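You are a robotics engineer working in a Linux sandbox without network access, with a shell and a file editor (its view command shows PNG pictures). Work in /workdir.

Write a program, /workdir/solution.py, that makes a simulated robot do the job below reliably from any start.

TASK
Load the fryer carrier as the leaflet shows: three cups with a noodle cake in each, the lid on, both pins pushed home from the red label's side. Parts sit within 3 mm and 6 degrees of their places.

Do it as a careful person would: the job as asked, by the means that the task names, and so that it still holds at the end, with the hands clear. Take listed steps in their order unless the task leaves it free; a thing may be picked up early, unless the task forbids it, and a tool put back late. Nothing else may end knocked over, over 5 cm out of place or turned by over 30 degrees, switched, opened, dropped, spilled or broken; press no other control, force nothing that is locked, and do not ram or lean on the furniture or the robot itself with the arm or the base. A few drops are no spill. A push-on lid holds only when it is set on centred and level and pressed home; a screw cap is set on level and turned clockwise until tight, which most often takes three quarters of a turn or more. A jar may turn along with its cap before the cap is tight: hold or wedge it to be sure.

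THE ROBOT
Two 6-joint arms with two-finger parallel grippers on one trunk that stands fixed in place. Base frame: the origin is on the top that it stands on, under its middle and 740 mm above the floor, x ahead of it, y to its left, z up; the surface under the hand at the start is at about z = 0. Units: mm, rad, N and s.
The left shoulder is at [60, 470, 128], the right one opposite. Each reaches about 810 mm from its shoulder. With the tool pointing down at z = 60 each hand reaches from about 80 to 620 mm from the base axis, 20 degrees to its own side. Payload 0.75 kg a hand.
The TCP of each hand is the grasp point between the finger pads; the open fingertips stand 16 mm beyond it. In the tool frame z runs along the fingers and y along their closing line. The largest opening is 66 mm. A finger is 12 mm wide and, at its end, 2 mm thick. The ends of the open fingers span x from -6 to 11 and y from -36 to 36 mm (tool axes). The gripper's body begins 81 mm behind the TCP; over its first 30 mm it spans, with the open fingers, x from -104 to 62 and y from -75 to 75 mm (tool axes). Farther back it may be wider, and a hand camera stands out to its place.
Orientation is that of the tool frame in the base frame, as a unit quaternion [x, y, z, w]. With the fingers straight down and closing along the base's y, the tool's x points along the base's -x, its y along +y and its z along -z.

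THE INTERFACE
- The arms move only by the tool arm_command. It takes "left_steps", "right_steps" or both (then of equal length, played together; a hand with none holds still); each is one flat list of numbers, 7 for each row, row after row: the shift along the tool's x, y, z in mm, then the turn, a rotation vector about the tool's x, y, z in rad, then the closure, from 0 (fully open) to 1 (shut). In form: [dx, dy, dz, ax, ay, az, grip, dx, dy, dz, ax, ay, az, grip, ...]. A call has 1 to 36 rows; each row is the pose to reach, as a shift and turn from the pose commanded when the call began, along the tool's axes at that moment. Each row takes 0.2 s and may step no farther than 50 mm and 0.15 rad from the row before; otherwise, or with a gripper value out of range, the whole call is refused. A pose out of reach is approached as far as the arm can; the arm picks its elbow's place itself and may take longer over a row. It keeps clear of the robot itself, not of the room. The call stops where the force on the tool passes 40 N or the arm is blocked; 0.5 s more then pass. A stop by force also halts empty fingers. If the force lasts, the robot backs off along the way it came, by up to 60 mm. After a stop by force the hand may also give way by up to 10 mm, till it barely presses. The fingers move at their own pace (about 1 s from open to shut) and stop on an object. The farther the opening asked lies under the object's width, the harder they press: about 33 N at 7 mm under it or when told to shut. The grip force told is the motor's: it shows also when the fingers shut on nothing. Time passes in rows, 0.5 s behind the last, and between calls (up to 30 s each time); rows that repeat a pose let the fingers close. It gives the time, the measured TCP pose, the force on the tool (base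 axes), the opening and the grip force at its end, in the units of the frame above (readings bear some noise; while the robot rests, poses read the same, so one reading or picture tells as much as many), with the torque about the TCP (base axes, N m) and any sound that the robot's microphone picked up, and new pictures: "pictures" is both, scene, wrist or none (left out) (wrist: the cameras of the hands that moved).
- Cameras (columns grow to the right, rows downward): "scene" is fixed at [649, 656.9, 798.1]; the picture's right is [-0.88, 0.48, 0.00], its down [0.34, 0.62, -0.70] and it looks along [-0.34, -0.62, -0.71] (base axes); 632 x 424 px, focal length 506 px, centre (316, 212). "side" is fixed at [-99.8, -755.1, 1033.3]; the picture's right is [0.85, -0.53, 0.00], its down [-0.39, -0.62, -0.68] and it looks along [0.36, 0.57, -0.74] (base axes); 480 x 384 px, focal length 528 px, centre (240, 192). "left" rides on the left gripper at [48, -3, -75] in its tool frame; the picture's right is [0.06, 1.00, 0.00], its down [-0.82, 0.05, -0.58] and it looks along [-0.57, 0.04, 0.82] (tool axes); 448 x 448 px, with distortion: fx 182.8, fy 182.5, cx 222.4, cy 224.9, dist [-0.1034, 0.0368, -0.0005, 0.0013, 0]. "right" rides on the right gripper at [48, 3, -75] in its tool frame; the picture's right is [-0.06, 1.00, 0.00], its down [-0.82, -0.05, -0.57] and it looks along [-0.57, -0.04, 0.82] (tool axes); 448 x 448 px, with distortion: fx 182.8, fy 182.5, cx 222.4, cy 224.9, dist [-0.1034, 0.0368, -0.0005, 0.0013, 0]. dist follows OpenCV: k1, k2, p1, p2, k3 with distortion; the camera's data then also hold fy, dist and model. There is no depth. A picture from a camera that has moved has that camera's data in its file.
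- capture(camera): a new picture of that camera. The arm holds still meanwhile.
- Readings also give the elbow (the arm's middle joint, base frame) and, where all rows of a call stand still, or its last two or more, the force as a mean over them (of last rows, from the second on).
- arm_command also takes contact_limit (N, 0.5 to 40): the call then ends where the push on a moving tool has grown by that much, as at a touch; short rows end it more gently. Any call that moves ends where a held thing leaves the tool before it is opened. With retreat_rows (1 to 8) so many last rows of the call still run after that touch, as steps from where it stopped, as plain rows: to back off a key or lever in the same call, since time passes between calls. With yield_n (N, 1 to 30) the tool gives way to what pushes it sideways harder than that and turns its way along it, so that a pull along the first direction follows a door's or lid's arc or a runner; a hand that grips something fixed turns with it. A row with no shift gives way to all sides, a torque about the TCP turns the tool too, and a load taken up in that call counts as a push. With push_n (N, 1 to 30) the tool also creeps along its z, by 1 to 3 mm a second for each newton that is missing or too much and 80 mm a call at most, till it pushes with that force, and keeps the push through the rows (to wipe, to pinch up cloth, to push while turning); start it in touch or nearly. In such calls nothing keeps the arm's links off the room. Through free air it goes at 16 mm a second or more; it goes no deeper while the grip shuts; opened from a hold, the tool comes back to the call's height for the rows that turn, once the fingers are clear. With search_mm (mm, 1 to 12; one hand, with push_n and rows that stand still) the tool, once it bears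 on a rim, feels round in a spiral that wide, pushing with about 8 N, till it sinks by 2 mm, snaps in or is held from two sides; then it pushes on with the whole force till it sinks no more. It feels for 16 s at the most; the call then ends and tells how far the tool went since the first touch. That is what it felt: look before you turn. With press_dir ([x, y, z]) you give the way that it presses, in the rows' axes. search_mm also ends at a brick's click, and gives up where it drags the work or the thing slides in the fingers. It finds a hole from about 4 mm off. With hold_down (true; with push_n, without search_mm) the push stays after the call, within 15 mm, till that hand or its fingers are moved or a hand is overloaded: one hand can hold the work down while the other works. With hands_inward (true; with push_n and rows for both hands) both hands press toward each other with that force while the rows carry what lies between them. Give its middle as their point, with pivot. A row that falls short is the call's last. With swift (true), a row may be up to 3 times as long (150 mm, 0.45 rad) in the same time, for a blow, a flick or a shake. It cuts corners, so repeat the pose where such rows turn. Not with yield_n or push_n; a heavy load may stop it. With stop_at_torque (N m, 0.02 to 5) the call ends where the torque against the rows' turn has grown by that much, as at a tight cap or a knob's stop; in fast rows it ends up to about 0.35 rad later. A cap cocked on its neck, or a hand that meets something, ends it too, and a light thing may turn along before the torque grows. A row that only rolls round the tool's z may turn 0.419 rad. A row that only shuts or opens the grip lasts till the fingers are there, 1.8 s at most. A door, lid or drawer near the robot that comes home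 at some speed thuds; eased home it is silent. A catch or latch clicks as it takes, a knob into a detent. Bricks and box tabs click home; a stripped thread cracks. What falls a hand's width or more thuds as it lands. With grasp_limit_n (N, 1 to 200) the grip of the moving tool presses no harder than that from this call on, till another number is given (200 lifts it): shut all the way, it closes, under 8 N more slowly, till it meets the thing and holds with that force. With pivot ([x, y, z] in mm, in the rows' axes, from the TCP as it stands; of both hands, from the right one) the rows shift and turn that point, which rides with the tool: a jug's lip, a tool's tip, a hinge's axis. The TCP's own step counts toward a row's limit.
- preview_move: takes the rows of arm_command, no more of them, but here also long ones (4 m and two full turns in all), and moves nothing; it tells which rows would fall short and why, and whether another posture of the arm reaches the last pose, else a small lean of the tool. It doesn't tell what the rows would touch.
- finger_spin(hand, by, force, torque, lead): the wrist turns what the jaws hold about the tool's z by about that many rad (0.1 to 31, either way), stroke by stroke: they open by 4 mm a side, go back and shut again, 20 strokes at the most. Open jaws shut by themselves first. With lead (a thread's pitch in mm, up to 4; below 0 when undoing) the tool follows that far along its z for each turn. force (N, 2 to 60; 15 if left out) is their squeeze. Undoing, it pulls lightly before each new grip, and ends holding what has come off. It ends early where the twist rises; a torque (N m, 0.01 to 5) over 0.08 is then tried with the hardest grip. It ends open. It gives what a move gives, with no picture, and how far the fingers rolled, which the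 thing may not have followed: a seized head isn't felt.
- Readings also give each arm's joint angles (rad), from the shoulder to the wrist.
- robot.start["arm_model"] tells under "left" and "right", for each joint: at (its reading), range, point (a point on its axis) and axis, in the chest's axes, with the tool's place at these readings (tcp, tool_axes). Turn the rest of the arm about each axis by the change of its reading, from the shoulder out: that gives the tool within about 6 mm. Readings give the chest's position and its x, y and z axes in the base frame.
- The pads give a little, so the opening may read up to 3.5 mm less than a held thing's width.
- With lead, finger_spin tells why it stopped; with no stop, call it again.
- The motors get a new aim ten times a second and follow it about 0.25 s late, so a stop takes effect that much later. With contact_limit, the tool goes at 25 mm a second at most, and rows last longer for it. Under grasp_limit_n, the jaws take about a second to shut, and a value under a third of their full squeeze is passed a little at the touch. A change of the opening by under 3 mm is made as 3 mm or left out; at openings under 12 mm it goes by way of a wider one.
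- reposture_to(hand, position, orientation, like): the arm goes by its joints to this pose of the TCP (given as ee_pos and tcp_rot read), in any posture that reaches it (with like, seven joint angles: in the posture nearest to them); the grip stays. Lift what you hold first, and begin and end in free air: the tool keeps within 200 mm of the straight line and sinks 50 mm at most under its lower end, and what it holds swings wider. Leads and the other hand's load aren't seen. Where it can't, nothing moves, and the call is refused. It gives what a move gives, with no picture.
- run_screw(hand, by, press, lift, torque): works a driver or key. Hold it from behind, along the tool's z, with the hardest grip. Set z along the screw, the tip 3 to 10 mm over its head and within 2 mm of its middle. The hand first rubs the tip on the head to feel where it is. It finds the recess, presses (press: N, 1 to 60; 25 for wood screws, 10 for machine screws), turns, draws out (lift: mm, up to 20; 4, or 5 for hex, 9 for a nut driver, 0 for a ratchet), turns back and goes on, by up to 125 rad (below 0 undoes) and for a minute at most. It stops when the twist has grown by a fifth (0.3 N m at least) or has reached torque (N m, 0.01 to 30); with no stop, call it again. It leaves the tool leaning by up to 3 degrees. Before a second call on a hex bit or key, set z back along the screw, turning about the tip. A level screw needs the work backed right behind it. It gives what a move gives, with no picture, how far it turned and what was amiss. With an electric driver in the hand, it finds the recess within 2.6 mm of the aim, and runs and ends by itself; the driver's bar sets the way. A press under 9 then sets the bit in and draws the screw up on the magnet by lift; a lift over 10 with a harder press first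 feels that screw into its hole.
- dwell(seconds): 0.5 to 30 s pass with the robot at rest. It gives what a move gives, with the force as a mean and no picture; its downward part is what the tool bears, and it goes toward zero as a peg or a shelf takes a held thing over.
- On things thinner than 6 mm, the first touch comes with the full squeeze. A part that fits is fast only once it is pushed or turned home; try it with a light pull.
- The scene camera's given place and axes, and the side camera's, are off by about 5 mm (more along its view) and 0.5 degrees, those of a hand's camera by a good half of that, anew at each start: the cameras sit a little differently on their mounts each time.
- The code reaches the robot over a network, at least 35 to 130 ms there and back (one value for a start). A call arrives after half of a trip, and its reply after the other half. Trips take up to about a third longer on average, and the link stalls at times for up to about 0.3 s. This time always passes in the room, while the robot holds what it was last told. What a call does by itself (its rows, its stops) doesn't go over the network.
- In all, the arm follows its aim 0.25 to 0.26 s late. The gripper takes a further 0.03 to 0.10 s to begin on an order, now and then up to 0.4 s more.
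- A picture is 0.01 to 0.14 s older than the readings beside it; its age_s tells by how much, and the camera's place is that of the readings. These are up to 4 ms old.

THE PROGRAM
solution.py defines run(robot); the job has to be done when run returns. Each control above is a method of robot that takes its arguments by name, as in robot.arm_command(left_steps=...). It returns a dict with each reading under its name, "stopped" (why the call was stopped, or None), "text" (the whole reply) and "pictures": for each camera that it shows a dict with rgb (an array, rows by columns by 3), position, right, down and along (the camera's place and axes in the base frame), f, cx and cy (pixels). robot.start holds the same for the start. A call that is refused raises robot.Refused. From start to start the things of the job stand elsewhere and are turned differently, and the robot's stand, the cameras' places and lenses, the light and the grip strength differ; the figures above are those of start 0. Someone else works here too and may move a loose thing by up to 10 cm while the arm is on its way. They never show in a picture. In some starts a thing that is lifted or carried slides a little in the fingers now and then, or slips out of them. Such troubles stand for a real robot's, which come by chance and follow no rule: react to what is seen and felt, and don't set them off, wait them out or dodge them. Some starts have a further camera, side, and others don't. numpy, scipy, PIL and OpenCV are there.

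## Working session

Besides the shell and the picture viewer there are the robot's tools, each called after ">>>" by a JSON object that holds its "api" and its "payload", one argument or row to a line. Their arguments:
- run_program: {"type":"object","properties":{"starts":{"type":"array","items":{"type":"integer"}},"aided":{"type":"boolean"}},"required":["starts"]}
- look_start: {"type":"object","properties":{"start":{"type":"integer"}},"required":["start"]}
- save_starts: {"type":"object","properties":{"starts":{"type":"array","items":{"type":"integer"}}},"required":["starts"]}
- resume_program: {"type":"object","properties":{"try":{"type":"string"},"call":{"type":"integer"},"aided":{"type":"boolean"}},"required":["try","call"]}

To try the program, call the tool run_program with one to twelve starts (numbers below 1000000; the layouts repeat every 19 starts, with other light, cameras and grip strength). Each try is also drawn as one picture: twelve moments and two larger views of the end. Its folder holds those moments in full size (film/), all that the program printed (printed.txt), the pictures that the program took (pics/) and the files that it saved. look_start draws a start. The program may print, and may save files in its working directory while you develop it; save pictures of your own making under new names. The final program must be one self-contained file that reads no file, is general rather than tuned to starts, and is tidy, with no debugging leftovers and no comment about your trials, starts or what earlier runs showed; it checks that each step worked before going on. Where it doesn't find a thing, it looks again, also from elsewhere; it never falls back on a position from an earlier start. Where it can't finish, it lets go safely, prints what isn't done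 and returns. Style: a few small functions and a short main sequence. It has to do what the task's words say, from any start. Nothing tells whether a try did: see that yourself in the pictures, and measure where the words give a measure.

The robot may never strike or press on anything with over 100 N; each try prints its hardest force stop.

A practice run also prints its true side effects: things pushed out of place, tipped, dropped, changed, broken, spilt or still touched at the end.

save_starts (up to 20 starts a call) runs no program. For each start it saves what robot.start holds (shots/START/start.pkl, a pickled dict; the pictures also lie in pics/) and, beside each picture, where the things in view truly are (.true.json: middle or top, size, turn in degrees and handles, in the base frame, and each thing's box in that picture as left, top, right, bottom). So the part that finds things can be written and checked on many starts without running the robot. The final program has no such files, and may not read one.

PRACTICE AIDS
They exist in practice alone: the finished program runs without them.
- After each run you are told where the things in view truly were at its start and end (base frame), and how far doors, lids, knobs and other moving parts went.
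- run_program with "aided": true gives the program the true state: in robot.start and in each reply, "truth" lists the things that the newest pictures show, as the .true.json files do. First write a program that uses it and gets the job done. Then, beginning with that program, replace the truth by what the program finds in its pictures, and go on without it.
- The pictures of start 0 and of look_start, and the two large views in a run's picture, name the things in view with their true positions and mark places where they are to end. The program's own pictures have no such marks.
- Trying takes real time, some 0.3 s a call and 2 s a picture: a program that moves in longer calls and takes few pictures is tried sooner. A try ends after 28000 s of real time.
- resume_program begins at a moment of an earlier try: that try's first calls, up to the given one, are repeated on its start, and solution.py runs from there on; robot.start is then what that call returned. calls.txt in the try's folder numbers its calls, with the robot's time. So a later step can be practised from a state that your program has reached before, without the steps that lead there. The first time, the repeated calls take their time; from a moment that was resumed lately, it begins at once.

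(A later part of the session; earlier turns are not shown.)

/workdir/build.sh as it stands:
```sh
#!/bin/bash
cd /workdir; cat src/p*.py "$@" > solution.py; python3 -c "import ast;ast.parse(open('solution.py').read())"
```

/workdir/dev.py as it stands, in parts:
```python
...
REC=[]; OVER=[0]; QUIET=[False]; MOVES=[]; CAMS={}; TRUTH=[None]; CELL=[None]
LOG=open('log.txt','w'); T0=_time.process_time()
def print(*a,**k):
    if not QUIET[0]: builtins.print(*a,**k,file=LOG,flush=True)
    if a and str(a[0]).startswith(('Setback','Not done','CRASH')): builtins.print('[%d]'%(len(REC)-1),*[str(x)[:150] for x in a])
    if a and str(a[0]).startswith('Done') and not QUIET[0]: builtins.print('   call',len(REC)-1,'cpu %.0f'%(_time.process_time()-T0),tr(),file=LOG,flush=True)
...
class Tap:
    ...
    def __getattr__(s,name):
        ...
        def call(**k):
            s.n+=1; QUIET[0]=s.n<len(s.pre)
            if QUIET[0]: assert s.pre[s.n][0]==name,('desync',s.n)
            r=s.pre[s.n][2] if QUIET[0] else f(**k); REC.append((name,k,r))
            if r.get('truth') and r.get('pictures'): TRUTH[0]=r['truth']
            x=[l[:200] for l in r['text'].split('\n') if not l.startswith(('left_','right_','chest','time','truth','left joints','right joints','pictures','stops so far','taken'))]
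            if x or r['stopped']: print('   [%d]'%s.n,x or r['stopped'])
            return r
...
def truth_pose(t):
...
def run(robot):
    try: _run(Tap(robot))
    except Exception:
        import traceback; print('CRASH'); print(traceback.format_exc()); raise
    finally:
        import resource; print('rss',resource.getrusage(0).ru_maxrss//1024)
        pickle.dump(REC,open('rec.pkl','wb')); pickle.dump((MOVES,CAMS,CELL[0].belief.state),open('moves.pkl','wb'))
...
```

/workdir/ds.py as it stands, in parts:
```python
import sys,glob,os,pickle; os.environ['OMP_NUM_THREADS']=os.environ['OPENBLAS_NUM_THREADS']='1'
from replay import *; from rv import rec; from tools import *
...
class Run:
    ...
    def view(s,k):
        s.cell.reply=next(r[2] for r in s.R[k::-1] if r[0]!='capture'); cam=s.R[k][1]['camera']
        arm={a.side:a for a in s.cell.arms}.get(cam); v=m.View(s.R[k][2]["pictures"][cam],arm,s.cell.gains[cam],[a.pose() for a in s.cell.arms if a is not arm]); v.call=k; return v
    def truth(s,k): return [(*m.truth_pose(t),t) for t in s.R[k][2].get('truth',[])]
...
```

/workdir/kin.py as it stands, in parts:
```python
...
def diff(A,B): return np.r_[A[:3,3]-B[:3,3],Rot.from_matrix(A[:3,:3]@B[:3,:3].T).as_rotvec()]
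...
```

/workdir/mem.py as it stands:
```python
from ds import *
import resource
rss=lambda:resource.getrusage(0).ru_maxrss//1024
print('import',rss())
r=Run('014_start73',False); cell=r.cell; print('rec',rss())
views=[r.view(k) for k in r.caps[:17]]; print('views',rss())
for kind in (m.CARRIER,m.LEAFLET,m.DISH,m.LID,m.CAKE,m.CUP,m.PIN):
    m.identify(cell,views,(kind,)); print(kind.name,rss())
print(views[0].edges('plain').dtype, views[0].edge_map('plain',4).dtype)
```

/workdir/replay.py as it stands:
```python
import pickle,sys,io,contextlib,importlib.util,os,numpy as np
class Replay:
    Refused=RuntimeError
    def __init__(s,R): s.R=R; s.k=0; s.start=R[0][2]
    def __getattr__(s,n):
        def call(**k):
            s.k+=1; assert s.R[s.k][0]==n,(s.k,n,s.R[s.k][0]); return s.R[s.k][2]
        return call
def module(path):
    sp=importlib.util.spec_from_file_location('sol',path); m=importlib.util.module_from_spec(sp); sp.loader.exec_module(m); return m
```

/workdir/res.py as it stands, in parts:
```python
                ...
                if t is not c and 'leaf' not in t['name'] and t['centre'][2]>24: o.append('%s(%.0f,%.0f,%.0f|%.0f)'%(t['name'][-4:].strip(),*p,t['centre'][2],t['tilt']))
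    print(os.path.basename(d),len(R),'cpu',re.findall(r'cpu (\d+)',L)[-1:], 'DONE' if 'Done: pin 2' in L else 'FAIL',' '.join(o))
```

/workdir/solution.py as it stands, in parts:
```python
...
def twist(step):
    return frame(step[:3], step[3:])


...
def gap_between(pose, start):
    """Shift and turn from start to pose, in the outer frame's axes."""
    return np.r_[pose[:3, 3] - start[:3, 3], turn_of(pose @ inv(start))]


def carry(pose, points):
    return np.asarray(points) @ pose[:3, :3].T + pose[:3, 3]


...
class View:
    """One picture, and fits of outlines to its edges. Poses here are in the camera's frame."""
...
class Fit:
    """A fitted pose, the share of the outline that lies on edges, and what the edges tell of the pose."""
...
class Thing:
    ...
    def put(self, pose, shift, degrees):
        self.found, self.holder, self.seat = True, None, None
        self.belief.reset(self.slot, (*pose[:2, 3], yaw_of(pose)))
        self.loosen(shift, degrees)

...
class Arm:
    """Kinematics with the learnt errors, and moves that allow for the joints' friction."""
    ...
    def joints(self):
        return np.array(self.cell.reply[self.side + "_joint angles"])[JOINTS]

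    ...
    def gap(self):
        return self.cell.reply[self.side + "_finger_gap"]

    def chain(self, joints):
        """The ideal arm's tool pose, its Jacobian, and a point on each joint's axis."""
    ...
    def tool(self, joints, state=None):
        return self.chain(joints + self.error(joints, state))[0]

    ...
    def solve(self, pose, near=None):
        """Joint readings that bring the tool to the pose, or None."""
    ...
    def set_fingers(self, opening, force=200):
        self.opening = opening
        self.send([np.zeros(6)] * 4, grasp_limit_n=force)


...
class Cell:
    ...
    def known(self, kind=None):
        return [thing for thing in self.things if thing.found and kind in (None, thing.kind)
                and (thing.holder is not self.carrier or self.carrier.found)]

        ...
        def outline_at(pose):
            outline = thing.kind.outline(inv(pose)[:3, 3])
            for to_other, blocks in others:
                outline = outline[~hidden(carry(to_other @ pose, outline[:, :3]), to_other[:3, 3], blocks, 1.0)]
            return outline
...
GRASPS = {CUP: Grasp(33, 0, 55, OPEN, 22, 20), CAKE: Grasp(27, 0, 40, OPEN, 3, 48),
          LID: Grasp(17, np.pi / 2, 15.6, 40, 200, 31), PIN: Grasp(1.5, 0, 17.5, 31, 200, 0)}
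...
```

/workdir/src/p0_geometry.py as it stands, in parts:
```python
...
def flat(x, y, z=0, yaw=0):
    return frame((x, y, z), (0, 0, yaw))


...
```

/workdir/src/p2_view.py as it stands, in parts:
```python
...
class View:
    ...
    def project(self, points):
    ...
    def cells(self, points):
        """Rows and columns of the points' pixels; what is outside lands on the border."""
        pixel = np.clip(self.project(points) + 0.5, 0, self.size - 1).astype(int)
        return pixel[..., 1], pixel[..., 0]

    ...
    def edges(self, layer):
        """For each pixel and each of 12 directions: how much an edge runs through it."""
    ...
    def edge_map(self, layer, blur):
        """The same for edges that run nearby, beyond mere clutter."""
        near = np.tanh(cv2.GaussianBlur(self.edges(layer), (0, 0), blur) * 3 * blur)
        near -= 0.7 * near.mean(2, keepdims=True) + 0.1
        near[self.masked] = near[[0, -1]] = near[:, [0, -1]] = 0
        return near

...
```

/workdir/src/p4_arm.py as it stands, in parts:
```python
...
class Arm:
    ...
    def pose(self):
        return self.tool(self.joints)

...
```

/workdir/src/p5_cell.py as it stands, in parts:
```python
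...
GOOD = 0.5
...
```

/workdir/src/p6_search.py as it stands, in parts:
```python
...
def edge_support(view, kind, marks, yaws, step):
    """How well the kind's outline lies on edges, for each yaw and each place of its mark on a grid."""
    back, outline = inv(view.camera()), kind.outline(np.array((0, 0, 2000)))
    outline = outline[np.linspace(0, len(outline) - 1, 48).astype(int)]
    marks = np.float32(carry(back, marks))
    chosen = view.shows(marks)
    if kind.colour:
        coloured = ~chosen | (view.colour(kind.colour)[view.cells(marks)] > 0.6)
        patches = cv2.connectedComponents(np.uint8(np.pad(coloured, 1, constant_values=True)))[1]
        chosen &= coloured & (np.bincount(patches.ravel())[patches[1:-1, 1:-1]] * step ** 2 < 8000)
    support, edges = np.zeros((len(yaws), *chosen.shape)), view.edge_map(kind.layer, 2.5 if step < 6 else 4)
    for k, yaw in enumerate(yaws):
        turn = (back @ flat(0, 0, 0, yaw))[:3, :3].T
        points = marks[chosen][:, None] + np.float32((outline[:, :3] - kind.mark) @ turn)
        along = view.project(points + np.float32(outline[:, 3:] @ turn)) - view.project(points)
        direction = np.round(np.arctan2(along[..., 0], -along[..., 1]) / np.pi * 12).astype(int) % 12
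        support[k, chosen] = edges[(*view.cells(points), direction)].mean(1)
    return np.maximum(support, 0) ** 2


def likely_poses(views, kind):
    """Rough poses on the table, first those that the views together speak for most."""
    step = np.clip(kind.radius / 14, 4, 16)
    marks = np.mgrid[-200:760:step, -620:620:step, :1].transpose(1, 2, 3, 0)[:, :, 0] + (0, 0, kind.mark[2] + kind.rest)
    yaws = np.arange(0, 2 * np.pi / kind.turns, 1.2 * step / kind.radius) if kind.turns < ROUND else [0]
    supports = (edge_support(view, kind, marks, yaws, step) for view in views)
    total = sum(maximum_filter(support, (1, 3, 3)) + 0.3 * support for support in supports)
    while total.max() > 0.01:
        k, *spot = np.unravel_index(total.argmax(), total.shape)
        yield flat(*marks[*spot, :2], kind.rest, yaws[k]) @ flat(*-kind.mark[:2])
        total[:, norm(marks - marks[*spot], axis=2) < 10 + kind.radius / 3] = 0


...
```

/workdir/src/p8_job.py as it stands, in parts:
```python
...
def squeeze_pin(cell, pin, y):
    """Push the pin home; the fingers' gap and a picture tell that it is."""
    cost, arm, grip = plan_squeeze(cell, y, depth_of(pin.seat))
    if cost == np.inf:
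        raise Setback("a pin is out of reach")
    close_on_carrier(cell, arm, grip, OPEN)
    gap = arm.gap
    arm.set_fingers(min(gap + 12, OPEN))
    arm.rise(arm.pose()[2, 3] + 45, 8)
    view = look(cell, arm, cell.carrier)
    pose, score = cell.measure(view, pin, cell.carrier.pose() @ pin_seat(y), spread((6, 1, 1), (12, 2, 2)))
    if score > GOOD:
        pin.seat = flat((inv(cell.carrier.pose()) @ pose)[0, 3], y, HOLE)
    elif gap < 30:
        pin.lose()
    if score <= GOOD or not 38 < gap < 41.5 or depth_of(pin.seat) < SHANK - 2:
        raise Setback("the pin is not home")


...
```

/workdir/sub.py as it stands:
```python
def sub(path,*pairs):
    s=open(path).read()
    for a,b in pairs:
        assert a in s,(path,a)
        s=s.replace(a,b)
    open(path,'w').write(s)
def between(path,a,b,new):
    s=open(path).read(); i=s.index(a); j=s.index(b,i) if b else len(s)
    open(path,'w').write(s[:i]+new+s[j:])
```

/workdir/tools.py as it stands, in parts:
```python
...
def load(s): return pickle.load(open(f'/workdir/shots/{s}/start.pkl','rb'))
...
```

```bash
cd /workdir && cat > e1.py <<'E'
from sub import *
between('src/p6_search.py','''    support, edges = np.zeros((len(yaws), *chosen.shape))''','def likely_poses','''    support, edges = np.zeros((len(yaws), *chosen.shape)), view.edge_map(kind.layer, 2.5 if step < 6 else 4)
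    batches = np.array_split(np.argwhere(chosen), 1 + chosen.sum() // 3000)
    for (k, yaw), batch in itertools.product(enumerate(yaws), batches):
        turn = (back @ flat(0, 0, 0, yaw))[:3, :3].T
        points = marks[*batch.T, None] + np.float32((outline[:, :3] - kind.mark) @ turn)
        along = view.project(points + np.float32(outline[:, 3:] @ turn)) - view.project(points)
        direction = np.round(np.arctan2(along[..., 0], -along[..., 1]) / np.pi * 12).astype(int) % 12
        support[k, *batch.T] = edges[*view.cells(points), direction].mean(1)
    return np.maximum(support, 0) ** 2


''')
E
python3 e1.py && ./build.sh dev.py && time python3 mem.py; cat > mon.sh <<'E'
#!/bin/bash
while true; do echo "$(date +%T) $(free -m | awk '/Mem/{print $3}') $(ps -eo rss,comm | awk '$1>60000{printf "%d ",$1/1024}')" >> /workdir/mon.txt; sleep 20; done
E
chmod +x mon.sh; rm -f mon.txt; (setsid nohup ./mon.sh >/dev/null 2>&1 &)
```

```text
import 80
rec 229
views 230
carrier 392
leaflet 393
dish 393
lid 393
cake 393
cup 393
pin 518
float32 float32
real	0m31.921s
user	0m31.778s
sys	0m0.508s
```

```bash
cd /workdir && python3 - <<'E'
from sub import *
sub('src/p6_search.py',('''    support, edges = np.zeros((len(yaws), *chosen.shape)), view.edge_map(kind.layer, 2.5 if step < 6 else 4)
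''','''    support = np.zeros((len(yaws), *chosen.shape), np.float32)
    edges = view.edge_map(kind.layer, 2.5 if step < 6 else 4)
'''))
E
./build.sh dev.py
```

```text
(no output)
```

>>> {"api": "run_program", "payload": {
  "starts": [76,77,78,79,80,81,82,83],
  "aided": true
}}

```text
start 76: the program crashed; ended at 167 s after 68 calls; force stops 0; side effects: carrier cup is still touched; picture: runs/015_start76/film.png
truly, at the start (base frame, mm): fryer carrier middle [364.0, 50.0, 43.0], turned -90.0 degrees; perforated steel cup middle [294.0, 276.0, 23.0], turned -109.0 degrees; small noodle cake middle [247.0, -193.0, 22.0], turned -97.0 degrees; perforated steel cup middle [254.0, 414.0, 23.0], turned -97.0 degrees; small noodle cake middle [302.0, -275.0, 22.0], turned -57.0 degrees; perforated steel cup middle [194.0, 26.0, 23.0], turned -5.0 degrees; small noodle cake middle [376.0, -209.0, 22.0], turned -17.0 degrees; carrier lid middle [541.0, 279.0, 16.0], turned 165.0 degrees; brass locking pin middle [188.0, 247.0, 9.0], turned -64.0 degrees; brass locking pin middle [169.0, 172.0, 9.0], turned 120.0 degrees; white cake dish middle [307.0, -237.0, 8.0], turned -97.0 degrees; leaflet middle [610.0, -163.0, 133.0], turned -87.0 degrees
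truly, at the end (base frame, mm): fryer carrier middle [364.0, 50.0, 43.0], turned -90.0 degrees; perforated steel cup middle [294.0, 276.0, 23.0], turned -109.0 degrees; small noodle cake middle [247.0, -193.0, 22.0], turned -97.0 degrees; perforated steel cup middle [254.0, 414.0, 23.0], turned -97.0 degrees; small noodle cake middle [302.0, -275.0, 22.0], turned -57.0 degrees; perforated steel cup middle [194.0, 26.0, 23.0], turned -5.0 degrees; small noodle cake middle [376.0, -209.0, 22.0], turned -17.0 degrees; carrier lid middle [541.0, 279.0, 16.0], turned 165.0 degrees; brass locking pin middle [188.0, 247.0, 9.0], turned -64.0 degrees; brass locking pin middle [169.0, 172.0, 9.0], turned 120.0 degrees; white cake dish middle [307.0, -237.0, 8.0], turned -97.0 degrees; leaflet middle [610.0, -163.0, 133.0], turned -87.0 degrees
[68] CRASH
Traceback (most recent call last):
  File "solution.py", line 1692, in run
    try: _run(Tap(robot))
         ~~~~^^^^^^^^^^^^
  File "solution.py", line 1578, in run
    while steps and attempt(cell, *steps[0][1:]):
                    ~~~~~~~^^^^^^^^^^^^^^^^^^^^^
  File "solution.py", line 1562, in attempt
    step(cell, *arguments)
    ~~~~^^^^^^^^^^^^^^^^^^
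  File "solution.py", line 1320, in set_in
    if not sits_at(cell, *bring(cell, kind, seat), seat, True):
                          ~~~~~^^^^^^^^^^^^^^^^^^
  File "solution.py", line 1284, in bring
    arm = fetch(cell, kind, functools.partial(ways_to, cell, Thing(Belief(), kind), lowest)).arm
          ~~~~~^^^^^^^^^^^^^^^^^^^^^^^^^^^^^^^^^^^^^^^^^^^^^^^^^^^^^^^^^^^^^^^^^^^^^^^^^^^^^
  File "solution.py", line 1240, in fetch
    pick(cell, plan)
    ~~~~^^^^^^^^^^^^
  File "solution.py", line 1646, in pick
    print('PICK [%d]'%(len(REC)-1),plan.thing.kind.name,plan.way.arm.side,'cost %.1f'%plan.cost,g[:3,3],'pitch %.2f'%np.arccos(-g[2,2]),plan.way.arm.solve(g)); return _pick(cell,plan)
                                                                                                                                                                       ~~~~~^^^^^^^^^^^
  File "solution.py", line 1178, in pick
    check_load(cell, arm, cell.capture(arm), (1.5, 0.4, 1), 0)
    ~~~~~~~~~~^^^^^^^^^^^^^^^^^^^^^^^^^^^^^^^^^^^^^^^^^^^^^^^^
  File "solution.py", line 1638, in check_load
    g=arm.grasped; _chk(cell,arm,view,*a); e=step_of(inv(PINCH)@arm.load.seat@inv(g)@PINCH)
                   ~~~~^^^^^^^^^^^^^^^^^^
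  File "solution.py", line 1127, in check_load
    fits += [(margin - score, margin, inv(arm.pose()) @ pose)] * (score > GOOD)
            ~~~~~~~~~~~~~~~~~~~~~~~~~~~~~~~~~~~~~~~~~~~~~~~~~~~^~~~~~~~~~~~~~~~
TypeError: can't multiply sequence by non-int of type 'numpy.bool'

start 77: the program crashed; ended at 168 s after 70 calls; force stops 0; side effects: carrier cup is still touched; picture: runs/015_start77/film.png
truly, at the start (base frame, mm): fryer carrier middle [401.0, 121.0, 43.0], turned -95.0 degrees; perforated steel cup middle [207.0, 345.0, 23.0], turned 79.0 degrees; small noodle cake middle [256.0, -163.0, 22.0], turned -76.0 degrees; perforated steel cup middle [216.0, 189.0, 23.0], turned 138.0 degrees; small noodle cake middle [337.0, -220.0, 22.0], turned -36.0 degrees; perforated steel cup middle [255.0, 454.0, 23.0], turned 18.0 degrees; small noodle cake middle [382.0, -132.0, 22.0], turned 4.0 degrees; carrier lid middle [522.0, 368.0, 16.0], turned -171.0 degrees; brass locking pin middle [78.0, 284.0, 9.0], turned 171.0 degrees; brass locking pin middle [78.0, 124.0, 9.0], turned 170.0 degrees; white cake dish middle [328.0, -184.0, 8.0], turned -76.0 degrees; leaflet middle [663.0, -164.0, 133.0], turned -86.0 degrees
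truly, at the end (base frame, mm): fryer carrier middle [401.0, 121.0, 43.0], turned -95.0 degrees; perforated steel cup middle [206.0, 345.0, 23.0], turned 79.0 degrees; small noodle cake middle [256.0, -163.0, 22.0], turned -76.0 degrees; perforated steel cup middle [216.0, 189.0, 23.0], turned 138.0 degrees; small noodle cake middle [337.0, -220.0, 22.0], turned -36.0 degrees; perforated steel cup middle [255.0, 454.0, 23.0], turned 18.0 degrees; small noodle cake middle [382.0, -132.0, 22.0], turned 4.0 degrees; carrier lid middle [522.0, 368.0, 16.0], turned -171.0 degrees; brass locking pin middle [78.0, 284.0, 9.0], turned 171.0 degrees; brass locking pin middle [78.0, 124.0, 9.0], turned 170.0 degrees; white cake dish middle [328.0, -184.0, 8.0], turned -76.0 degrees
[70] CRASH
Traceback (most recent call last):
  File "solution.py", line 1692, in run
    try: _run(Tap(robot))
         ~~~~^^^^^^^^^^^^
  File "solution.py", line 1578, in run
    while steps and attempt(cell, *steps[0][1:]):
                    ~~~~~~~^^^^^^^^^^^^^^^^^^^^^
  File "solution.py", line 1562, in attempt
    step(cell, *arguments)
    ~~~~^^^^^^^^^^^^^^^^^^
  File "solution.py", line 1320, in set_in
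    if not sits_at(cell, *bring(cell, kind, seat), seat, True):
                          ~~~~~^^^^^^^^^^^^^^^^^^
  File "solution.py", line 1284, in bring
    arm = fetch(cell, kind, functools.partial(ways_to, cell, Thing(Belief(), kind), lowest)).arm
          ~~~~~^^^^^^^^^^^^^^^^^^^^^^^^^^^^^^^^^^^^^^^^^^^^^^^^^^^^^^^^^^^^^^^^^^^^^^^^^^^^^
  File "solution.py", line 1240, in fetch
    pick(cell, plan)
    ~~~~^^^^^^^^^^^^
  File "solution.py", line 1646, in pick
    print('PICK [%d]'%(len(REC)-1),plan.thing.kind.name,plan.way.arm.side,'cost %.1f'%plan.cost,g[:3,3],'pitch %.2f'%np.arccos(-g[2,2]),plan.way.arm.solve(g)); return _pick(cell,plan)
                                                                                                                                                                       ~~~~~^^^^^^^^^^^
  File "solution.py", line 1178, in pick
    check_load(cell, arm, cell.capture(arm), (1.5, 0.4, 1), 0)
    ~~~~~~~~~~^^^^^^^^^^^^^^^^^^^^^^^^^^^^^^^^^^^^^^^^^^^^^^^^
  File "solution.py", line 1638, in check_load
    g=arm.grasped; _chk(cell,arm,view,*a); e=step_of(inv(PINCH)@arm.load.seat@inv(g)@PINCH)
                   ~~~~^^^^^^^^^^^^^^^^^^
  File "solution.py", line 1127, in check_load
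    fits += [(margin - score, margin, inv(arm.pose()) @ pose)] * (score > GOOD)
            ~~~~~~~~~~~~~~~~~~~~~~~~~~~~~~~~~~~~~~~~~~~~~~~~~~~^~~~~~~~~~~~~~~~
TypeError: can't multiply sequence by non-int of type 'numpy.bool'

start 78: the program crashed; ended at 179 s after 78 calls; force stops 0; side effects: carrier cup is still touched; picture: runs/015_start78/film.png
truly, at the start (base frame, mm): fryer carrier middle [285.0, 138.0, 43.0], turned 95.0 degrees; perforated steel cup middle [50.0, 333.0, 23.0], turned -113.0 degrees; small noodle cake middle [130.0, -205.0, 22.0], turned -84.0 degrees; perforated steel cup middle [229.0, 444.0, 23.0], turned 106.0 degrees; small noodle cake middle [202.0, -273.0, 22.0], turned -44.0 degrees; perforated steel cup middle [322.0, 449.0, 23.0], turned 180.0 degrees; small noodle cake middle [260.0, -192.0, 22.0], turned -4.0 degrees; carrier lid middle [512.0, 251.0, 16.0], turned -69.0 degrees; brass locking pin middle [472.0, -3.0, 9.0], turned 4.0 degrees; brass locking pin middle [236.0, -47.0, 9.0], turned -55.0 degrees; leaflet middle [625.0, -125.0, 133.0], turned -89.0 degrees; white cake dish middle [199.0, -236.0, 8.0], turned -84.0 degrees
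truly, at the end (base frame, mm): fryer carrier middle [285.0, 138.0, 43.0], turned 95.0 degrees; perforated steel cup middle [50.0, 333.0, 23.0], turned -113.0 degrees; small noodle cake middle [130.0, -205.0, 22.0], turned -84.0 degrees; perforated steel cup middle [229.0, 444.0, 23.0], turned 106.0 degrees; small noodle cake middle [202.0, -273.0, 22.0], turned -44.0 degrees; perforated steel cup middle [336.0, 531.0, 23.0], turned 178.0 degrees; small noodle cake middle [260.0, -192.0, 22.0], turned -4.0 degrees; carrier lid middle [512.0, 251.0, 16.0], turned -69.0 degrees; brass locking pin middle [472.0, -3.0, 9.0], turned 4.0 degrees; brass locking pin middle [236.0, -47.0, 9.0], turned -55.0 degrees; white cake dish middle [199.0, -236.0, 8.0], turned -84.0 degrees
[66] Setback: the cup is not where it was
[78] CRASH
Traceback (most recent call last):
  File "solution.py", line 1692, in run
    try: _run(Tap(robot))
         ~~~~^^^^^^^^^^^^
  File "solution.py", line 1578, in run
    while steps and attempt(cell, *steps[0][1:]):
                    ~~~~~~~^^^^^^^^^^^^^^^^^^^^^
  File "solution.py", line 1562, in attempt
    step(cell, *arguments)
    ~~~~^^^^^^^^^^^^^^^^^^
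  File "solution.py", line 1320, in set_in
    if not sits_at(cell, *bring(cell, kind, seat), seat, True):
                          ~~~~~^^^^^^^^^^^^^^^^^^
  File "solution.py", line 1284, in bring
    arm = fetch(cell, kind, functools.partial(ways_to, cell, Thing(Belief(), kind), lowest)).arm
          ~~~~~^^^^^^^^^^^^^^^^^^^^^^^^^^^^^^^^^^^^^^^^^^^^^^^^^^^^^^^^^^^^^^^^^^^^^^^^^^^^^
  File "solution.py", line 1240, in fetch
    pick(cell, plan)
    ~~~~^^^^^^^^^^^^
  File "solution.py", line 1646, in pick
    print('PICK [%d]'%(len(REC)-1),plan.thing.kind.name,plan.way.arm.side,'cost %.1f'%plan.cost,g[:3,3],'pitch %.2f'%np.arccos(-g[2,2]),plan.way.arm.solve(g)); return _pick(cell,plan)
                                                                                                                                                                       ~~~~~^^^^^^^^^^^
  File "solution.py", line 1178, in pick
    check_load(cell, arm, cell.capture(arm), (1.5, 0.4, 1), 0)
    ~~~~~~~~~~^^^^^^^^^^^^^^^^^^^^^^^^^^^^^^^^^^^^^^^^^^^^^^^^
  File "solution.py", line 1638, in check_load
    g=arm.grasped; _chk(cell,arm,view,*a); e=step_of(inv(PINCH)@arm.load.seat@inv(g)@PINCH)
                   ~~~~^^^^^^^^^^^^^^^^^^
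  File "solution.py", line 1127, in check_load
    fits += [(margin - score, margin, inv(arm.pose()) @ pose)] * (score > GOOD)
            ~~~~~~~~~~~~~~~~~~~~~~~~~~~~~~~~~~~~~~~~~~~~~~~~~~~^~~~~~~~~~~~~~~~
TypeError: can't multiply sequence by non-int of type 'numpy.bool'

start 79: the program crashed; ended at 168 s after 71 calls; force stops 0; side effects: carrier cup is still touched; picture: runs/015_start79/film.png
truly, at the start (base frame, mm): fryer carrier middle [429.0, 16.0, 43.0], turned -92.0 degrees; perforated steel cup middle [254.0, 18.0, 23.0], turned -108.0 degrees; small noodle cake middle [327.0, -252.0, 22.0], turned -105.0 degrees; perforated steel cup middle [400.0, 342.0, 23.0], turned 8.0 degrees; small noodle cake middle [371.0, -341.0, 22.0], turned -65.0 degrees; perforated steel cup middle [403.0, 257.0, 23.0], turned -117.0 degrees; small noodle cake middle [453.0, -285.0, 22.0], turned -25.0 degrees; carrier lid middle [583.0, 311.0, 16.0], turned 42.0 degrees; brass locking pin middle [145.0, 256.0, 9.0], turned 19.0 degrees; brass locking pin middle [244.0, -80.0, 9.0], turned -29.0 degrees; white cake dish middle [380.0, -304.0, 8.0], turned -105.0 degrees; leaflet middle [684.0, -212.0, 133.0], turned -89.0 degrees
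truly, at the end (base frame, mm): fryer carrier middle [429.0, 16.0, 43.0], turned -92.0 degrees; perforated steel cup middle [254.0, 18.0, 23.0], turned -108.0 degrees; small noodle cake middle [327.0, -252.0, 22.0], turned -105.0 degrees; perforated steel cup middle [400.0, 342.0, 23.0], turned 8.0 degrees; small noodle cake middle [371.0, -341.0, 22.0], turned -65.0 degrees; perforated steel cup middle [403.0, 257.0, 23.0], turned -117.0 degrees; small noodle cake middle [453.0, -285.0, 22.0], turned -25.0 degrees; carrier lid middle [583.0, 311.0, 16.0], turned 42.0 degrees; brass locking pin middle [145.0, 256.0, 9.0], turned 19.0 degrees; brass locking pin middle [244.0, -80.0, 9.0], turned -29.0 degrees; white cake dish middle [380.0, -304.0, 8.0], turned -105.0 degrees
[71] CRASH
Traceback (most recent call last):
  File "solution.py", line 1692, in run
    try: _run(Tap(robot))
         ~~~~^^^^^^^^^^^^
  File "solution.py", line 1578, in run
    while steps and attempt(cell, *steps[0][1:]):
                    ~~~~~~~^^^^^^^^^^^^^^^^^^^^^
  File "solution.py", line 1562, in attempt
    step(cell, *arguments)
    ~~~~^^^^^^^^^^^^^^^^^^
  File "solution.py", line 1320, in set_in
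    if not sits_at(cell, *bring(cell, kind, seat), seat, True):
                          ~~~~~^^^^^^^^^^^^^^^^^^
  File "solution.py", line 1284, in bring
    arm = fetch(cell, kind, functools.partial(ways_to, cell, Thing(Belief(), kind), lowest)).arm
          ~~~~~^^^^^^^^^^^^^^^^^^^^^^^^^^^^^^^^^^^^^^^^^^^^^^^^^^^^^^^^^^^^^^^^^^^^^^^^^^^^^
  File "solution.py", line 1240, in fetch
    pick(cell, plan)
    ~~~~^^^^^^^^^^^^
  File "solution.py", line 1646, in pick
    print('PICK [%d]'%(len(REC)-1),plan.thing.kind.name,plan.way.arm.side,'cost %.1f'%plan.cost,g[:3,3],'pitch %.2f'%np.arccos(-g[2,2]),plan.way.arm.solve(g)); return _pick(cell,plan)
                                                                                                                                                                       ~~~~~^^^^^^^^^^^
  File "solution.py", line 1178, in pick
    check_load(cell, arm, cell.capture(arm), (1.5, 0.4, 1), 0)
    ~~~~~~~~~~^^^^^^^^^^^^^^^^^^^^^^^^^^^^^^^^^^^^^^^^^^^^^^^^
  File "solution.py", line 1638, in check_load
    g=arm.grasped; _chk(cell,arm,view,*a); e=step_of(inv(PINCH)@arm.load.seat@inv(g)@PINCH)
                   ~~~~^^^^^^^^^^^^^^^^^^
  File "solution.py", line 1127, in check_load
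    fits += [(margin - score, margin, inv(arm.pose()) @ pose)] * (score > GOOD)
            ~~~~~~~~~~~~~~~~~~~~~~~~~~~~~~~~~~~~~~~~~~~~~~~~~~~^~~~~~~~~~~~~~~~
TypeError: can't multiply sequence by non-int of type 'numpy.bool'

start 80: the program crashed; ended at 212 s after 85 calls; force stops 0; side effects: carrier cup is still touched; picture: runs/015_start80/film.png
truly, at the start (base frame, mm): fryer carrier middle [343.0, 47.0, 43.0], turned -90.0 degrees; perforated steel cup middle [158.0, 66.0, 23.0], turned 130.0 degrees; small noodle cake middle [226.0, -187.0, 22.0], turned -81.0 degrees; perforated steel cup middle [206.0, 366.0, 23.0], turned -19.0 degrees; small noodle cake middle [303.0, -251.0, 22.0], turned -41.0 degrees; perforated steel cup middle [88.0, 217.0, 23.0], turned -179.0 degrees; small noodle cake middle [355.0, -167.0, 22.0], turned -1.0 degrees; carrier lid middle [469.0, 435.0, 16.0], turned -35.0 degrees; brass locking pin middle [386.0, 241.0, 9.0], turned -89.0 degrees; brass locking pin middle [171.0, 254.0, 9.0], turned -170.0 degrees; white cake dish middle [297.0, -214.0, 8.0], turned -81.0 degrees; leaflet middle [597.0, -241.0, 133.0], turned -83.0 degrees
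truly, at the end (base frame, mm): fryer carrier middle [343.0, 47.0, 43.0], turned -90.0 degrees; perforated steel cup middle [159.0, 66.0, 23.0], turned 130.0 degrees; small noodle cake middle [226.0, -187.0, 22.0], turned -81.0 degrees; perforated steel cup middle [206.0, 366.0, 23.0], turned -19.0 degrees; small noodle cake middle [303.0, -251.0, 22.0], turned -41.0 degrees; perforated steel cup middle [106.0, 125.0, 23.0], turned 177.0 degrees; small noodle cake middle [355.0, -167.0, 22.0], turned -1.0 degrees; carrier lid middle [469.0, 435.0, 16.0], turned -35.0 degrees; brass locking pin middle [386.0, 241.0, 9.0], turned -89.0 degrees; brass locking pin middle [171.0, 254.0, 9.0], turned -170.0 degrees; white cake dish middle [297.0, -214.0, 8.0], turned -81.0 degrees
[70] Setback: the cup was missed
[85] CRASH
Traceback (most recent call last):
  File "solution.py", line 1692, in run
    try: _run(Tap(robot))
         ~~~~^^^^^^^^^^^^
  File "solution.py", line 1578, in run
    while steps and attempt(cell, *steps[0][1:]):
                    ~~~~~~~^^^^^^^^^^^^^^^^^^^^^
  File "solution.py", line 1562, in attempt
    step(cell, *arguments)
    ~~~~^^^^^^^^^^^^^^^^^^
  File "solution.py", line 1320, in set_in
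    if not sits_at(cell, *bring(cell, kind, seat), seat, True):
                          ~~~~~^^^^^^^^^^^^^^^^^^
  File "solution.py", line 1284, in bring
    arm = fetch(cell, kind, functools.partial(ways_to, cell, Thing(Belief(), kind), lowest)).arm
          ~~~~~^^^^^^^^^^^^^^^^^^^^^^^^^^^^^^^^^^^^^^^^^^^^^^^^^^^^^^^^^^^^^^^^^^^^^^^^^^^^^
  File "solution.py", line 1240, in fetch
    pick(cell, plan)
    ~~~~^^^^^^^^^^^^
  File "solution.py", line 1646, in pick
    print('PICK [%d]'%(len(REC)-1),plan.thing.kind.name,plan.way.arm.side,'cost %.1f'%plan.cost,g[:3,3],'pitch %.2f'%np.arccos(-g[2,2]),plan.way.arm.solve(g)); return _pick(cell,plan)
                                                                                                                                                                       ~~~~~^^^^^^^^^^^
  File "solution.py", line 1178, in pick
    check_load(cell, arm, cell.capture(arm), (1.5, 0.4, 1), 0)
    ~~~~~~~~~~^^^^^^^^^^^^^^^^^^^^^^^^^^^^^^^^^^^^^^^^^^^^^^^^
  File "solution.py", line 1638, in check_load
    g=arm.grasped; _chk(cell,arm,view,*a); e=step_of(inv(PINCH)@arm.load.seat@inv(g)@PINCH)
                   ~~~~^^^^^^^^^^^^^^^^^^
  File "solution.py", line 1127, in check_load
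    fits += [(margin - score, margin, inv(arm.pose()) @ pose)] * (score > GOOD)
            ~~~~~~~~~~~~~~~~~~~~~~~~~~~~~~~~~~~~~~~~~~~~~~~~~~~^~~~~~~~~~~~~~~~
TypeError: can't multiply sequence by non-int of type 'numpy.bool'

start 81: the program crashed; ended at 167 s after 69 calls; force stops 0; side effects: carrier cup is still touched; picture: runs/015_start81/film.png
truly, at the start (base frame, mm): fryer carrier middle [428.0, 1.0, 43.0], turned -87.0 degrees; perforated steel cup middle [114.0, 87.0, 23.0], turned -75.0 degrees; small noodle cake middle [343.0, -266.0, 22.0], turned -90.0 degrees; perforated steel cup middle [206.0, 16.0, 23.0], turned -152.0 degrees; small noodle cake middle [407.0, -342.0, 22.0], turned -50.0 degrees; perforated steel cup middle [475.0, 232.0, 23.0], turned 89.0 degrees; small noodle cake middle [473.0, -267.0, 22.0], turned -10.0 degrees; carrier lid middle [589.0, 324.0, 16.0], turned -90.0 degrees; brass locking pin middle [230.0, 371.0, 9.0], turned -162.0 degrees; brass locking pin middle [288.0, 248.0, 9.0], turned -36.0 degrees; white cake dish middle [407.0, -304.0, 8.0], turned -90.0 degrees; leaflet middle [675.0, -181.0, 133.0], turned -89.0 degrees
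truly, at the end (base frame, mm): fryer carrier middle [428.0, 1.0, 43.0], turned -87.0 degrees; perforated steel cup middle [114.0, 87.0, 23.0], turned -75.0 degrees; small noodle cake middle [343.0, -266.0, 22.0], turned -90.0 degrees; perforated steel cup middle [206.0, 15.0, 23.0], turned -152.0 degrees; small noodle cake middle [407.0, -342.0, 22.0], turned -50.0 degrees; perforated steel cup middle [475.0, 232.0, 23.0], turned 89.0 degrees; small noodle cake middle [473.0, -267.0, 22.0], turned -10.0 degrees; carrier lid middle [589.0, 324.0, 16.0], turned -90.0 degrees; brass locking pin middle [230.0, 371.0, 9.0], turned -162.0 degrees; brass locking pin middle [288.0, 248.0, 9.0], turned -36.0 degrees; white cake dish middle [407.0, -304.0, 8.0], turned -90.0 degrees
[69] CRASH
Traceback (most recent call last):
  File "solution.py", line 1692, in run
    try: _run(Tap(robot))
         ~~~~^^^^^^^^^^^^
  File "solution.py", line 1578, in run
    while steps and attempt(cell, *steps[0][1:]):
                    ~~~~~~~^^^^^^^^^^^^^^^^^^^^^
  File "solution.py", line 1562, in attempt
    step(cell, *arguments)
    ~~~~^^^^^^^^^^^^^^^^^^
  File "solution.py", line 1320, in set_in
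    if not sits_at(cell, *bring(cell, kind, seat), seat, True):
                          ~~~~~^^^^^^^^^^^^^^^^^^
  File "solution.py", line 1284, in bring
    arm = fetch(cell, kind, functools.partial(ways_to, cell, Thing(Belief(), kind), lowest)).arm
          ~~~~~^^^^^^^^^^^^^^^^^^^^^^^^^^^^^^^^^^^^^^^^^^^^^^^^^^^^^^^^^^^^^^^^^^^^^^^^^^^^^
  File "solution.py", line 1240, in fetch
    pick(cell, plan)
    ~~~~^^^^^^^^^^^^
  File "solution.py", line 1646, in pick
    print('PICK [%d]'%(len(REC)-1),plan.thing.kind.name,plan.way.arm.side,'cost %.1f'%plan.cost,g[:3,3],'pitch %.2f'%np.arccos(-g[2,2]),plan.way.arm.solve(g)); return _pick(cell,plan)
                                                                                                                                                                       ~~~~~^^^^^^^^^^^
  File "solution.py", line 1178, in pick
    check_load(cell, arm, cell.capture(arm), (1.5, 0.4, 1), 0)
    ~~~~~~~~~~^^^^^^^^^^^^^^^^^^^^^^^^^^^^^^^^^^^^^^^^^^^^^^^^
  File "solution.py", line 1638, in check_load
    g=arm.grasped; _chk(cell,arm,view,*a); e=step_of(inv(PINCH)@arm.load.seat@inv(g)@PINCH)
                   ~~~~^^^^^^^^^^^^^^^^^^
  File "solution.py", line 1127, in check_load
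    fits += [(margin - score, margin, inv(arm.pose()) @ pose)] * (score > GOOD)
            ~~~~~~~~~~~~~~~~~~~~~~~~~~~~~~~~~~~~~~~~~~~~~~~~~~~^~~~~~~~~~~~~~~~
TypeError: can't multiply sequence by non-int of type 'numpy.bool'

start 82: the program crashed; ended at 177 s after 70 calls; force stops 0; side effects: carrier cup is still touched; picture: runs/015_start82/film.png
truly, at the start (base frame, mm): fryer carrier middle [419.0, 110.0, 43.0], turned -1.0 degrees; perforated steel cup middle [164.0, 266.0, 23.0], turned 141.0 degrees; small noodle cake middle [204.0, -105.0, 22.0], turned -113.0 degrees; perforated steel cup middle [393.0, 329.0, 23.0], turned -6.0 degrees; small noodle cake middle [234.0, -200.0, 22.0], turned -73.0 degrees; perforated steel cup middle [342.0, 409.0, 23.0], turned -92.0 degrees; small noodle cake middle [324.0, -157.0, 22.0], turned -33.0 degrees; carrier lid middle [613.0, 391.0, 16.0], turned 162.0 degrees; brass locking pin middle [215.0, 120.0, 9.0], turned -72.0 degrees; brass locking pin middle [240.0, 35.0, 9.0], turned -95.0 degrees; white cake dish middle [249.0, -165.0, 8.0], turned -113.0 degrees; leaflet middle [670.0, -70.0, 133.0], turned -89.0 degrees
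truly, at the end (base frame, mm): fryer carrier middle [419.0, 110.0, 43.0], turned -1.0 degrees; perforated steel cup middle [164.0, 266.0, 23.0], turned 140.0 degrees; small noodle cake middle [204.0, -105.0, 22.0], turned -113.0 degrees; perforated steel cup middle [393.0, 329.0, 23.0], turned -6.0 degrees; small noodle cake middle [234.0, -200.0, 22.0], turned -73.0 degrees; perforated steel cup middle [342.0, 409.0, 23.0], turned -92.0 degrees; small noodle cake middle [324.0, -157.0, 22.0], turned -33.0 degrees; carrier lid middle [613.0, 391.0, 16.0], turned 162.0 degrees; brass locking pin middle [215.0, 120.0, 9.0], turned -72.0 degrees; brass locking pin middle [240.0, 35.0, 9.0], turned -95.0 degrees; white cake dish middle [249.0, -165.0, 8.0], turned -113.0 degrees
[70] CRASH
Traceback (most recent call last):
  File "solution.py", line 1692, in run
    try: _run(Tap(robot))
         ~~~~^^^^^^^^^^^^
  File "solution.py", line 1578, in run
    while steps and attempt(cell, *steps[0][1:]):
                    ~~~~~~~^^^^^^^^^^^^^^^^^^^^^
  File "solution.py", line 1562, in attempt
    step(cell, *arguments)
    ~~~~^^^^^^^^^^^^^^^^^^
  File "solution.py", line 1320, in set_in
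    if not sits_at(cell, *bring(cell, kind, seat), seat, True):
                          ~~~~~^^^^^^^^^^^^^^^^^^
  File "solution.py", line 1284, in bring
    arm = fetch(cell, kind, functools.partial(ways_to, cell, Thing(Belief(), kind), lowest)).arm
          ~~~~~^^^^^^^^^^^^^^^^^^^^^^^^^^^^^^^^^^^^^^^^^^^^^^^^^^^^^^^^^^^^^^^^^^^^^^^^^^^^^
  File "solution.py", line 1240, in fetch
    pick(cell, plan)
    ~~~~^^^^^^^^^^^^
  File "solution.py", line 1646, in pick
    print('PICK [%d]'%(len(REC)-1),plan.thing.kind.name,plan.way.arm.side,'cost %.1f'%plan.cost,g[:3,3],'pitch %.2f'%np.arccos(-g[2,2]),plan.way.arm.solve(g)); return _pick(cell,plan)
                                                                                                                                                                       ~~~~~^^^^^^^^^^^
  File "solution.py", line 1178, in pick
    check_load(cell, arm, cell.capture(arm), (1.5, 0.4, 1), 0)
    ~~~~~~~~~~^^^^^^^^^^^^^^^^^^^^^^^^^^^^^^^^^^^^^^^^^^^^^^^^
  File "solution.py", line 1638, in check_load
    g=arm.grasped; _chk(cell,arm,view,*a); e=step_of(inv(PINCH)@arm.load.seat@inv(g)@PINCH)
                   ~~~~^^^^^^^^^^^^^^^^^^
  File "solution.py", line 1127, in check_load
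    fits += [(margin - score, margin, inv(arm.pose()) @ pose)] * (score > GOOD)
            ~~~~~~~~~~~~~~~~~~~~~~~~~~~~~~~~~~~~~~~~~~~~~~~~~~~^~~~~~~~~~~~~~~~
TypeError: can't multiply sequence by non-int of type 'numpy.bool'

start 83: the program crashed; ended at 171 s after 70 calls; force stops 0; side effects: carrier cup is still touched; picture: runs/015_start83/film.png
truly, at the start (base frame, mm): fryer carrier middle [398.0, 87.0, 43.0], turned -91.0 degrees; perforated steel cup middle [206.0, 337.0, 23.0], turned 31.0 degrees; small noodle cake middle [182.0, -169.0, 22.0], turned -76.0 degrees; perforated steel cup middle [168.0, 91.0, 23.0], turned -142.0 degrees; small noodle cake middle [263.0, -226.0, 22.0], turned -36.0 degrees; perforated steel cup middle [406.0, 289.0, 23.0], turned 12.0 degrees; small noodle cake middle [308.0, -138.0, 22.0], turned 4.0 degrees; carrier lid middle [633.0, 316.0, 16.0], turned 82.0 degrees; brass locking pin middle [236.0, 240.0, 9.0], turned -14.0 degrees; brass locking pin middle [130.0, 197.0, 9.0], turned -168.0 degrees; white cake dish middle [254.0, -189.0, 8.0], turned -76.0 degrees; leaflet middle [664.0, -102.0, 133.0], turned -95.0 degrees
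truly, at the end (base frame, mm): fryer carrier middle [398.0, 87.0, 43.0], turned -91.0 degrees; perforated steel cup middle [206.0, 337.0, 23.0], turned 31.0 degrees; small noodle cake middle [182.0, -169.0, 22.0], turned -76.0 degrees; perforated steel cup middle [168.0, 91.0, 23.0], turned -142.0 degrees; small noodle cake middle [263.0, -226.0, 22.0], turned -36.0 degrees; perforated steel cup middle [406.0, 289.0, 23.0], turned 12.0 degrees; small noodle cake middle [308.0, -138.0, 22.0], turned 4.0 degrees; carrier lid middle [633.0, 316.0, 16.0], turned 82.0 degrees; brass locking pin middle [236.0, 240.0, 9.0], turned -14.0 degrees; brass locking pin middle [130.0, 197.0, 9.0], turned -168.0 degrees; white cake dish middle [254.0, -189.0, 8.0], turned -76.0 degrees
[70] CRASH
Traceback (most recent call last):
  File "solution.py", line 1692, in run
    try: _run(Tap(robot))
         ~~~~^^^^^^^^^^^^
  File "solution.py", line 1578, in run
    while steps and attempt(cell, *steps[0][1:]):
                    ~~~~~~~^^^^^^^^^^^^^^^^^^^^^
  File "solution.py", line 1562, in attempt
    step(cell, *arguments)
    ~~~~^^^^^^^^^^^^^^^^^^
  File "solution.py", line 1320, in set_in
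    if not sits_at(cell, *bring(cell, kind, seat), seat, True):
                          ~~~~~^^^^^^^^^^^^^^^^^^
  File "solution.py", line 1284, in bring
    arm = fetch(cell, kind, functools.partial(ways_to, cell, Thing(Belief(), kind), lowest)).arm
          ~~~~~^^^^^^^^^^^^^^^^^^^^^^^^^^^^^^^^^^^^^^^^^^^^^^^^^^^^^^^^^^^^^^^^^^^^^^^^^^^^^
  File "solution.py", line 1240, in fetch
    pick(cell, plan)
    ~~~~^^^^^^^^^^^^
  File "solution.py", line 1646, in pick
    print('PICK [%d]'%(len(REC)-1),plan.thing.kind.name,plan.way.arm.side,'cost %.1f'%plan.cost,g[:3,3],'pitch %.2f'%np.arccos(-g[2,2]),plan.way.arm.solve(g)); return _pick(cell,plan)
                                                                                                                                                                       ~~~~~^^^^^^^^^^^
  File "solution.py", line 1178, in pick
    check_load(cell, arm, cell.capture(arm), (1.5, 0.4, 1), 0)
    ~~~~~~~~~~^^^^^^^^^^^^^^^^^^^^^^^^^^^^^^^^^^^^^^^^^^^^^^^^
  File "solution.py", line 1638, in check_load
    g=arm.grasped; _chk(cell,arm,view,*a); e=step_of(inv(PINCH)@arm.load.seat@inv(g)@PINCH)
                   ~~~~^^^^^^^^^^^^^^^^^^
  File "solution.py", line 1127, in check_load
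    fits += [(margin - score, margin, inv(arm.pose()) @ pose)] * (score > GOOD)
            ~~~~~~~~~~~~~~~~~~~~~~~~~~~~~~~~~~~~~~~~~~~~~~~~~~~^~~~~~~~~~~~~~~~
TypeError: can't multiply sequence by non-int of type 'numpy.bool'
```

```bash
cd /workdir && tail -3 mon.txt; sort -k2 -n mon.txt | tail -2; cat plan_test.py | head -40; python3 - <<'E'
from sub import *
sub('src/p7_moves.py',('''        fits += [(margin - score, margin, inv(arm.pose()) @ pose)] * (score > GOOD)
''','''        if score > GOOD:
            fits.append((margin - score, margin, inv(arm.pose()) @ pose))
'''))
sub('dev.py',('''import traceback; print('CRASH'); print(traceback.format_exc()); raise''','''import traceback; print('CRASH',traceback.format_exc().strip().split('\\n')[-1]); print(traceback.format_exc())'''))
E
```

```text
import sys,time,functools; from replay import *; from tools import *
os.environ['OMP_NUM_THREADS']='1'; os.chdir('/tmp'); m=module('/workdir/solution.py')
for s in map(int,sys.argv[1:]):
    class Rb: start=load(s)
    cell=m.Cell(Rb); t0=time.time()
    for t in truth(s):
        k,p=m.truth_pose(t); f=[x for x in cell.things if x.kind is k and not x.found]
        if f: f[0].put(p,1,1)
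    out=[]; C=cell.carrier.pose()
    def do(kind,ways,final):
        loose=[t for t in cell.known(kind) if not t.holder]
        if not loose or not ways: out.append('NONE'); return
        pl=m.cheapest(m.plan_pick(cell,t,t.pose(),ways) for t in loose); txt=''
        relay=m.plan_relay(cell,loose,ways) if pl.cost>m.cheapest(ways).cost+4 else (np.inf,)
        if relay[0]+1.5<pl.cost:
            _,pl,spot=relay
            txt='(%s%.0f>%d,%d)'%(pl.way.arm.side[0],pl.cost,*spot[:2,3]); pl.thing.put(spot,1,1); pl=m.plan_pick(cell,pl.thing,spot,ways)
        if not pl.way: out.append(kind.name+':FAIL'); return
        out.append('%s:%s%s%.1f/%.1f'%(kind.name[:3],txt,pl.way.arm.side[0],pl.cost,np.arcsin(pl.way.grip[0,2]) if kind is m.PIN else np.arccos(-pl.grip[2,2]))); pl.thing.attach(cell.carrier,final); return pl
    W=lambda k,seat: m.ways_to(cell,m.Thing(m.Belief(),k),C@seat,m.holds_on(cell,k))
    for y in m.WELLS: do(m.CUP,W(m.CUP,m.flat(0,y,m.FLOOR)),m.flat(0,y,m.FLOOR))
    for y in m.WELLS: do(m.CAKE,W(m.CAKE,m.flat(0,y,m.FLOOR+28)),m.flat(0,y,m.FLOOR+3))
    do(m.LID,W(m.LID,m.flat(0,0,m.RIM)),m.flat(0,0,m.RIM))
    for y in m.POSTS:
        pl=do(m.PIN,m.ways_to_post(cell,y,m.holds_on(cell,m.PIN)),m.pin_seat(y))
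        if pl: out.append('r%.2f b%d/%.1f'%(pl.way.roll,(pl.way.brace@m.frame((8,0,16)))[1,3],np.arccos(-pl.way.brace[2,2])))
        out.append('sq%.1f'%m.plan_squeeze(cell,y,21)[0])
    print(s,' '.join(out),'%.0fs'%(time.time()-t0),flush=True)tail: cannot open 'mon.txt' for reading: No such file or directory
sort: cannot read: mon.txt: No such file or directory
```

```bash
cd /workdir && ps aux | grep -c mon.sh; ls -la mon.*; ./build.sh dev.py; cat > mock.py <<'E'
# smoke test: ideal arms, vision stubbed; optional random setbacks.  mock.py FAULTRATE STARTS...
import sys,time,os,copy; os.environ['OMP_NUM_THREADS']=os.environ['OPENBLAS_NUM_THREADS']='1'
from replay import *; from tools import *; from numpy.linalg import inv,norm
os.makedirs('/tmp/m%d'%os.getpid(),exist_ok=True); os.chdir('/tmp/m%d'%os.getpid()); m=module('/workdir/solution.py')
rate=float(sys.argv[1]); rng=np.random.default_rng(int(time.time()))
class Robot:
    Refused=RuntimeError
    def __init__(s,n): s.start=load(n); s.r=dict(s.start); s.n=0
    def capture(s,camera): s.n+=1; return {'pictures':{camera:s.start['pictures'][camera]},'text':'','stopped':None}
    def dwell(s,seconds): return s.r
    def arm_command(s,**k):
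        s.n+=1; cell=m.CELL[0]; r=dict(s.r); r['text']=''; r['stopped']=None; r['pictures']={}
        for arm in cell.arms:
            rows=k.get(arm.side+'_steps')
            if rows is None: continue
            rows=np.reshape(rows,(-1,7)); assert len(rows)<=36
            d=np.diff(np.vstack([np.zeros(7),rows]),axis=0); assert norm(d[:,:3],axis=1).max()<=50 and norm(d[:,3:6],axis=1).max()<=.15
            q=arm.joints.copy(); p0=arm.chain(q)[0]
            for row in rows:
                for _ in range(4):
                    p,J,_=arm.chain(q); q=q+np.linalg.solve(J,m.gap_between(p0@m.twist(row[:6]),p))
            full=np.zeros(7); full[m.JOINTS]=q; r[arm.side+'_joint angles']=list(full)
            gap=66*(1-rows[-1,6]); tip=m.carry(arm.tool(q),(0,0,10))
            if gap<5:
                if r[arm.side+'_finger_gap']<64 and r.get(arm.side+'shut'): gap=r[arm.side+'_finger_gap']
                elif k.get('grasp_limit_n')!=10:
                    t=min([t for t in cell.known() if t.kind in m.GRASPS],key=lambda t:norm(m.carry(t.pose(),(0,0,m.GRASPS[t.kind].height))-tip))
                    gap=39.9 if t.kind is m.PIN and t.holder is cell.carrier and r[arm.side+'_finger_gap']>50 else m.GRASPS[t.kind].width
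            r[arm.side+'shut']=rows[-1,6]>.95; r[arm.side+'_finger_gap']=gap
        if rng.random()<rate/4: r['stopped']='stopped (mock)'
        s.r=r; return r
def fit(self,outline_at,layer,guess,cov):
    outline_at(guess); f=m.Fit(guess); f.length=200; f.score=np.float64(.7 if rng.random()>rate else .2); return f
m.View.fit=fit
m.Arm.softness=lambda s,j:np.array([np.zeros(6),np.full(6,1e-6)])
col=m.View.colour; m.View.colour=lambda s,n:np.ones(s.size[::-1])
for n in map(int,sys.argv[2:]):
    T=[m.truth_pose(t) for t in truth(n)]; where={}
    def identify(cell,views,kinds):
        for th in cell.things:
            if th.kind in kinds and not th.found:
                free=[p for k,p in T if k is th.kind and all(norm((o.pose()-p)[:2,3])>20 for o in cell.known(k))]
                if free: th.put(free[0],2,1)
    m.identify=identify; m.REC.clear(); r=Robot(n); t0=time.time(); m.LOG.seek(0); m.LOG.truncate()
    m.run(r); L=open('log.txt').read()
    print(n,'calls',r.n,'%.0fs'%(time.time()-t0),'DONE' if 'Done: pin 2' in L else 'FAIL',L[L.index('Traceback'):][-900:] if 'Traceback' in L else '',flush=True)
E
time python3 mock.py 0 0 2>&1 | tail -20
```

```text
1
-rwxr-xr-x 1 agent agent 175 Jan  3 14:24 mon.sh
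0 calls 371 38s DONE 
real	0m38.803s
user	0m38.671s
sys	0m0.086s
```

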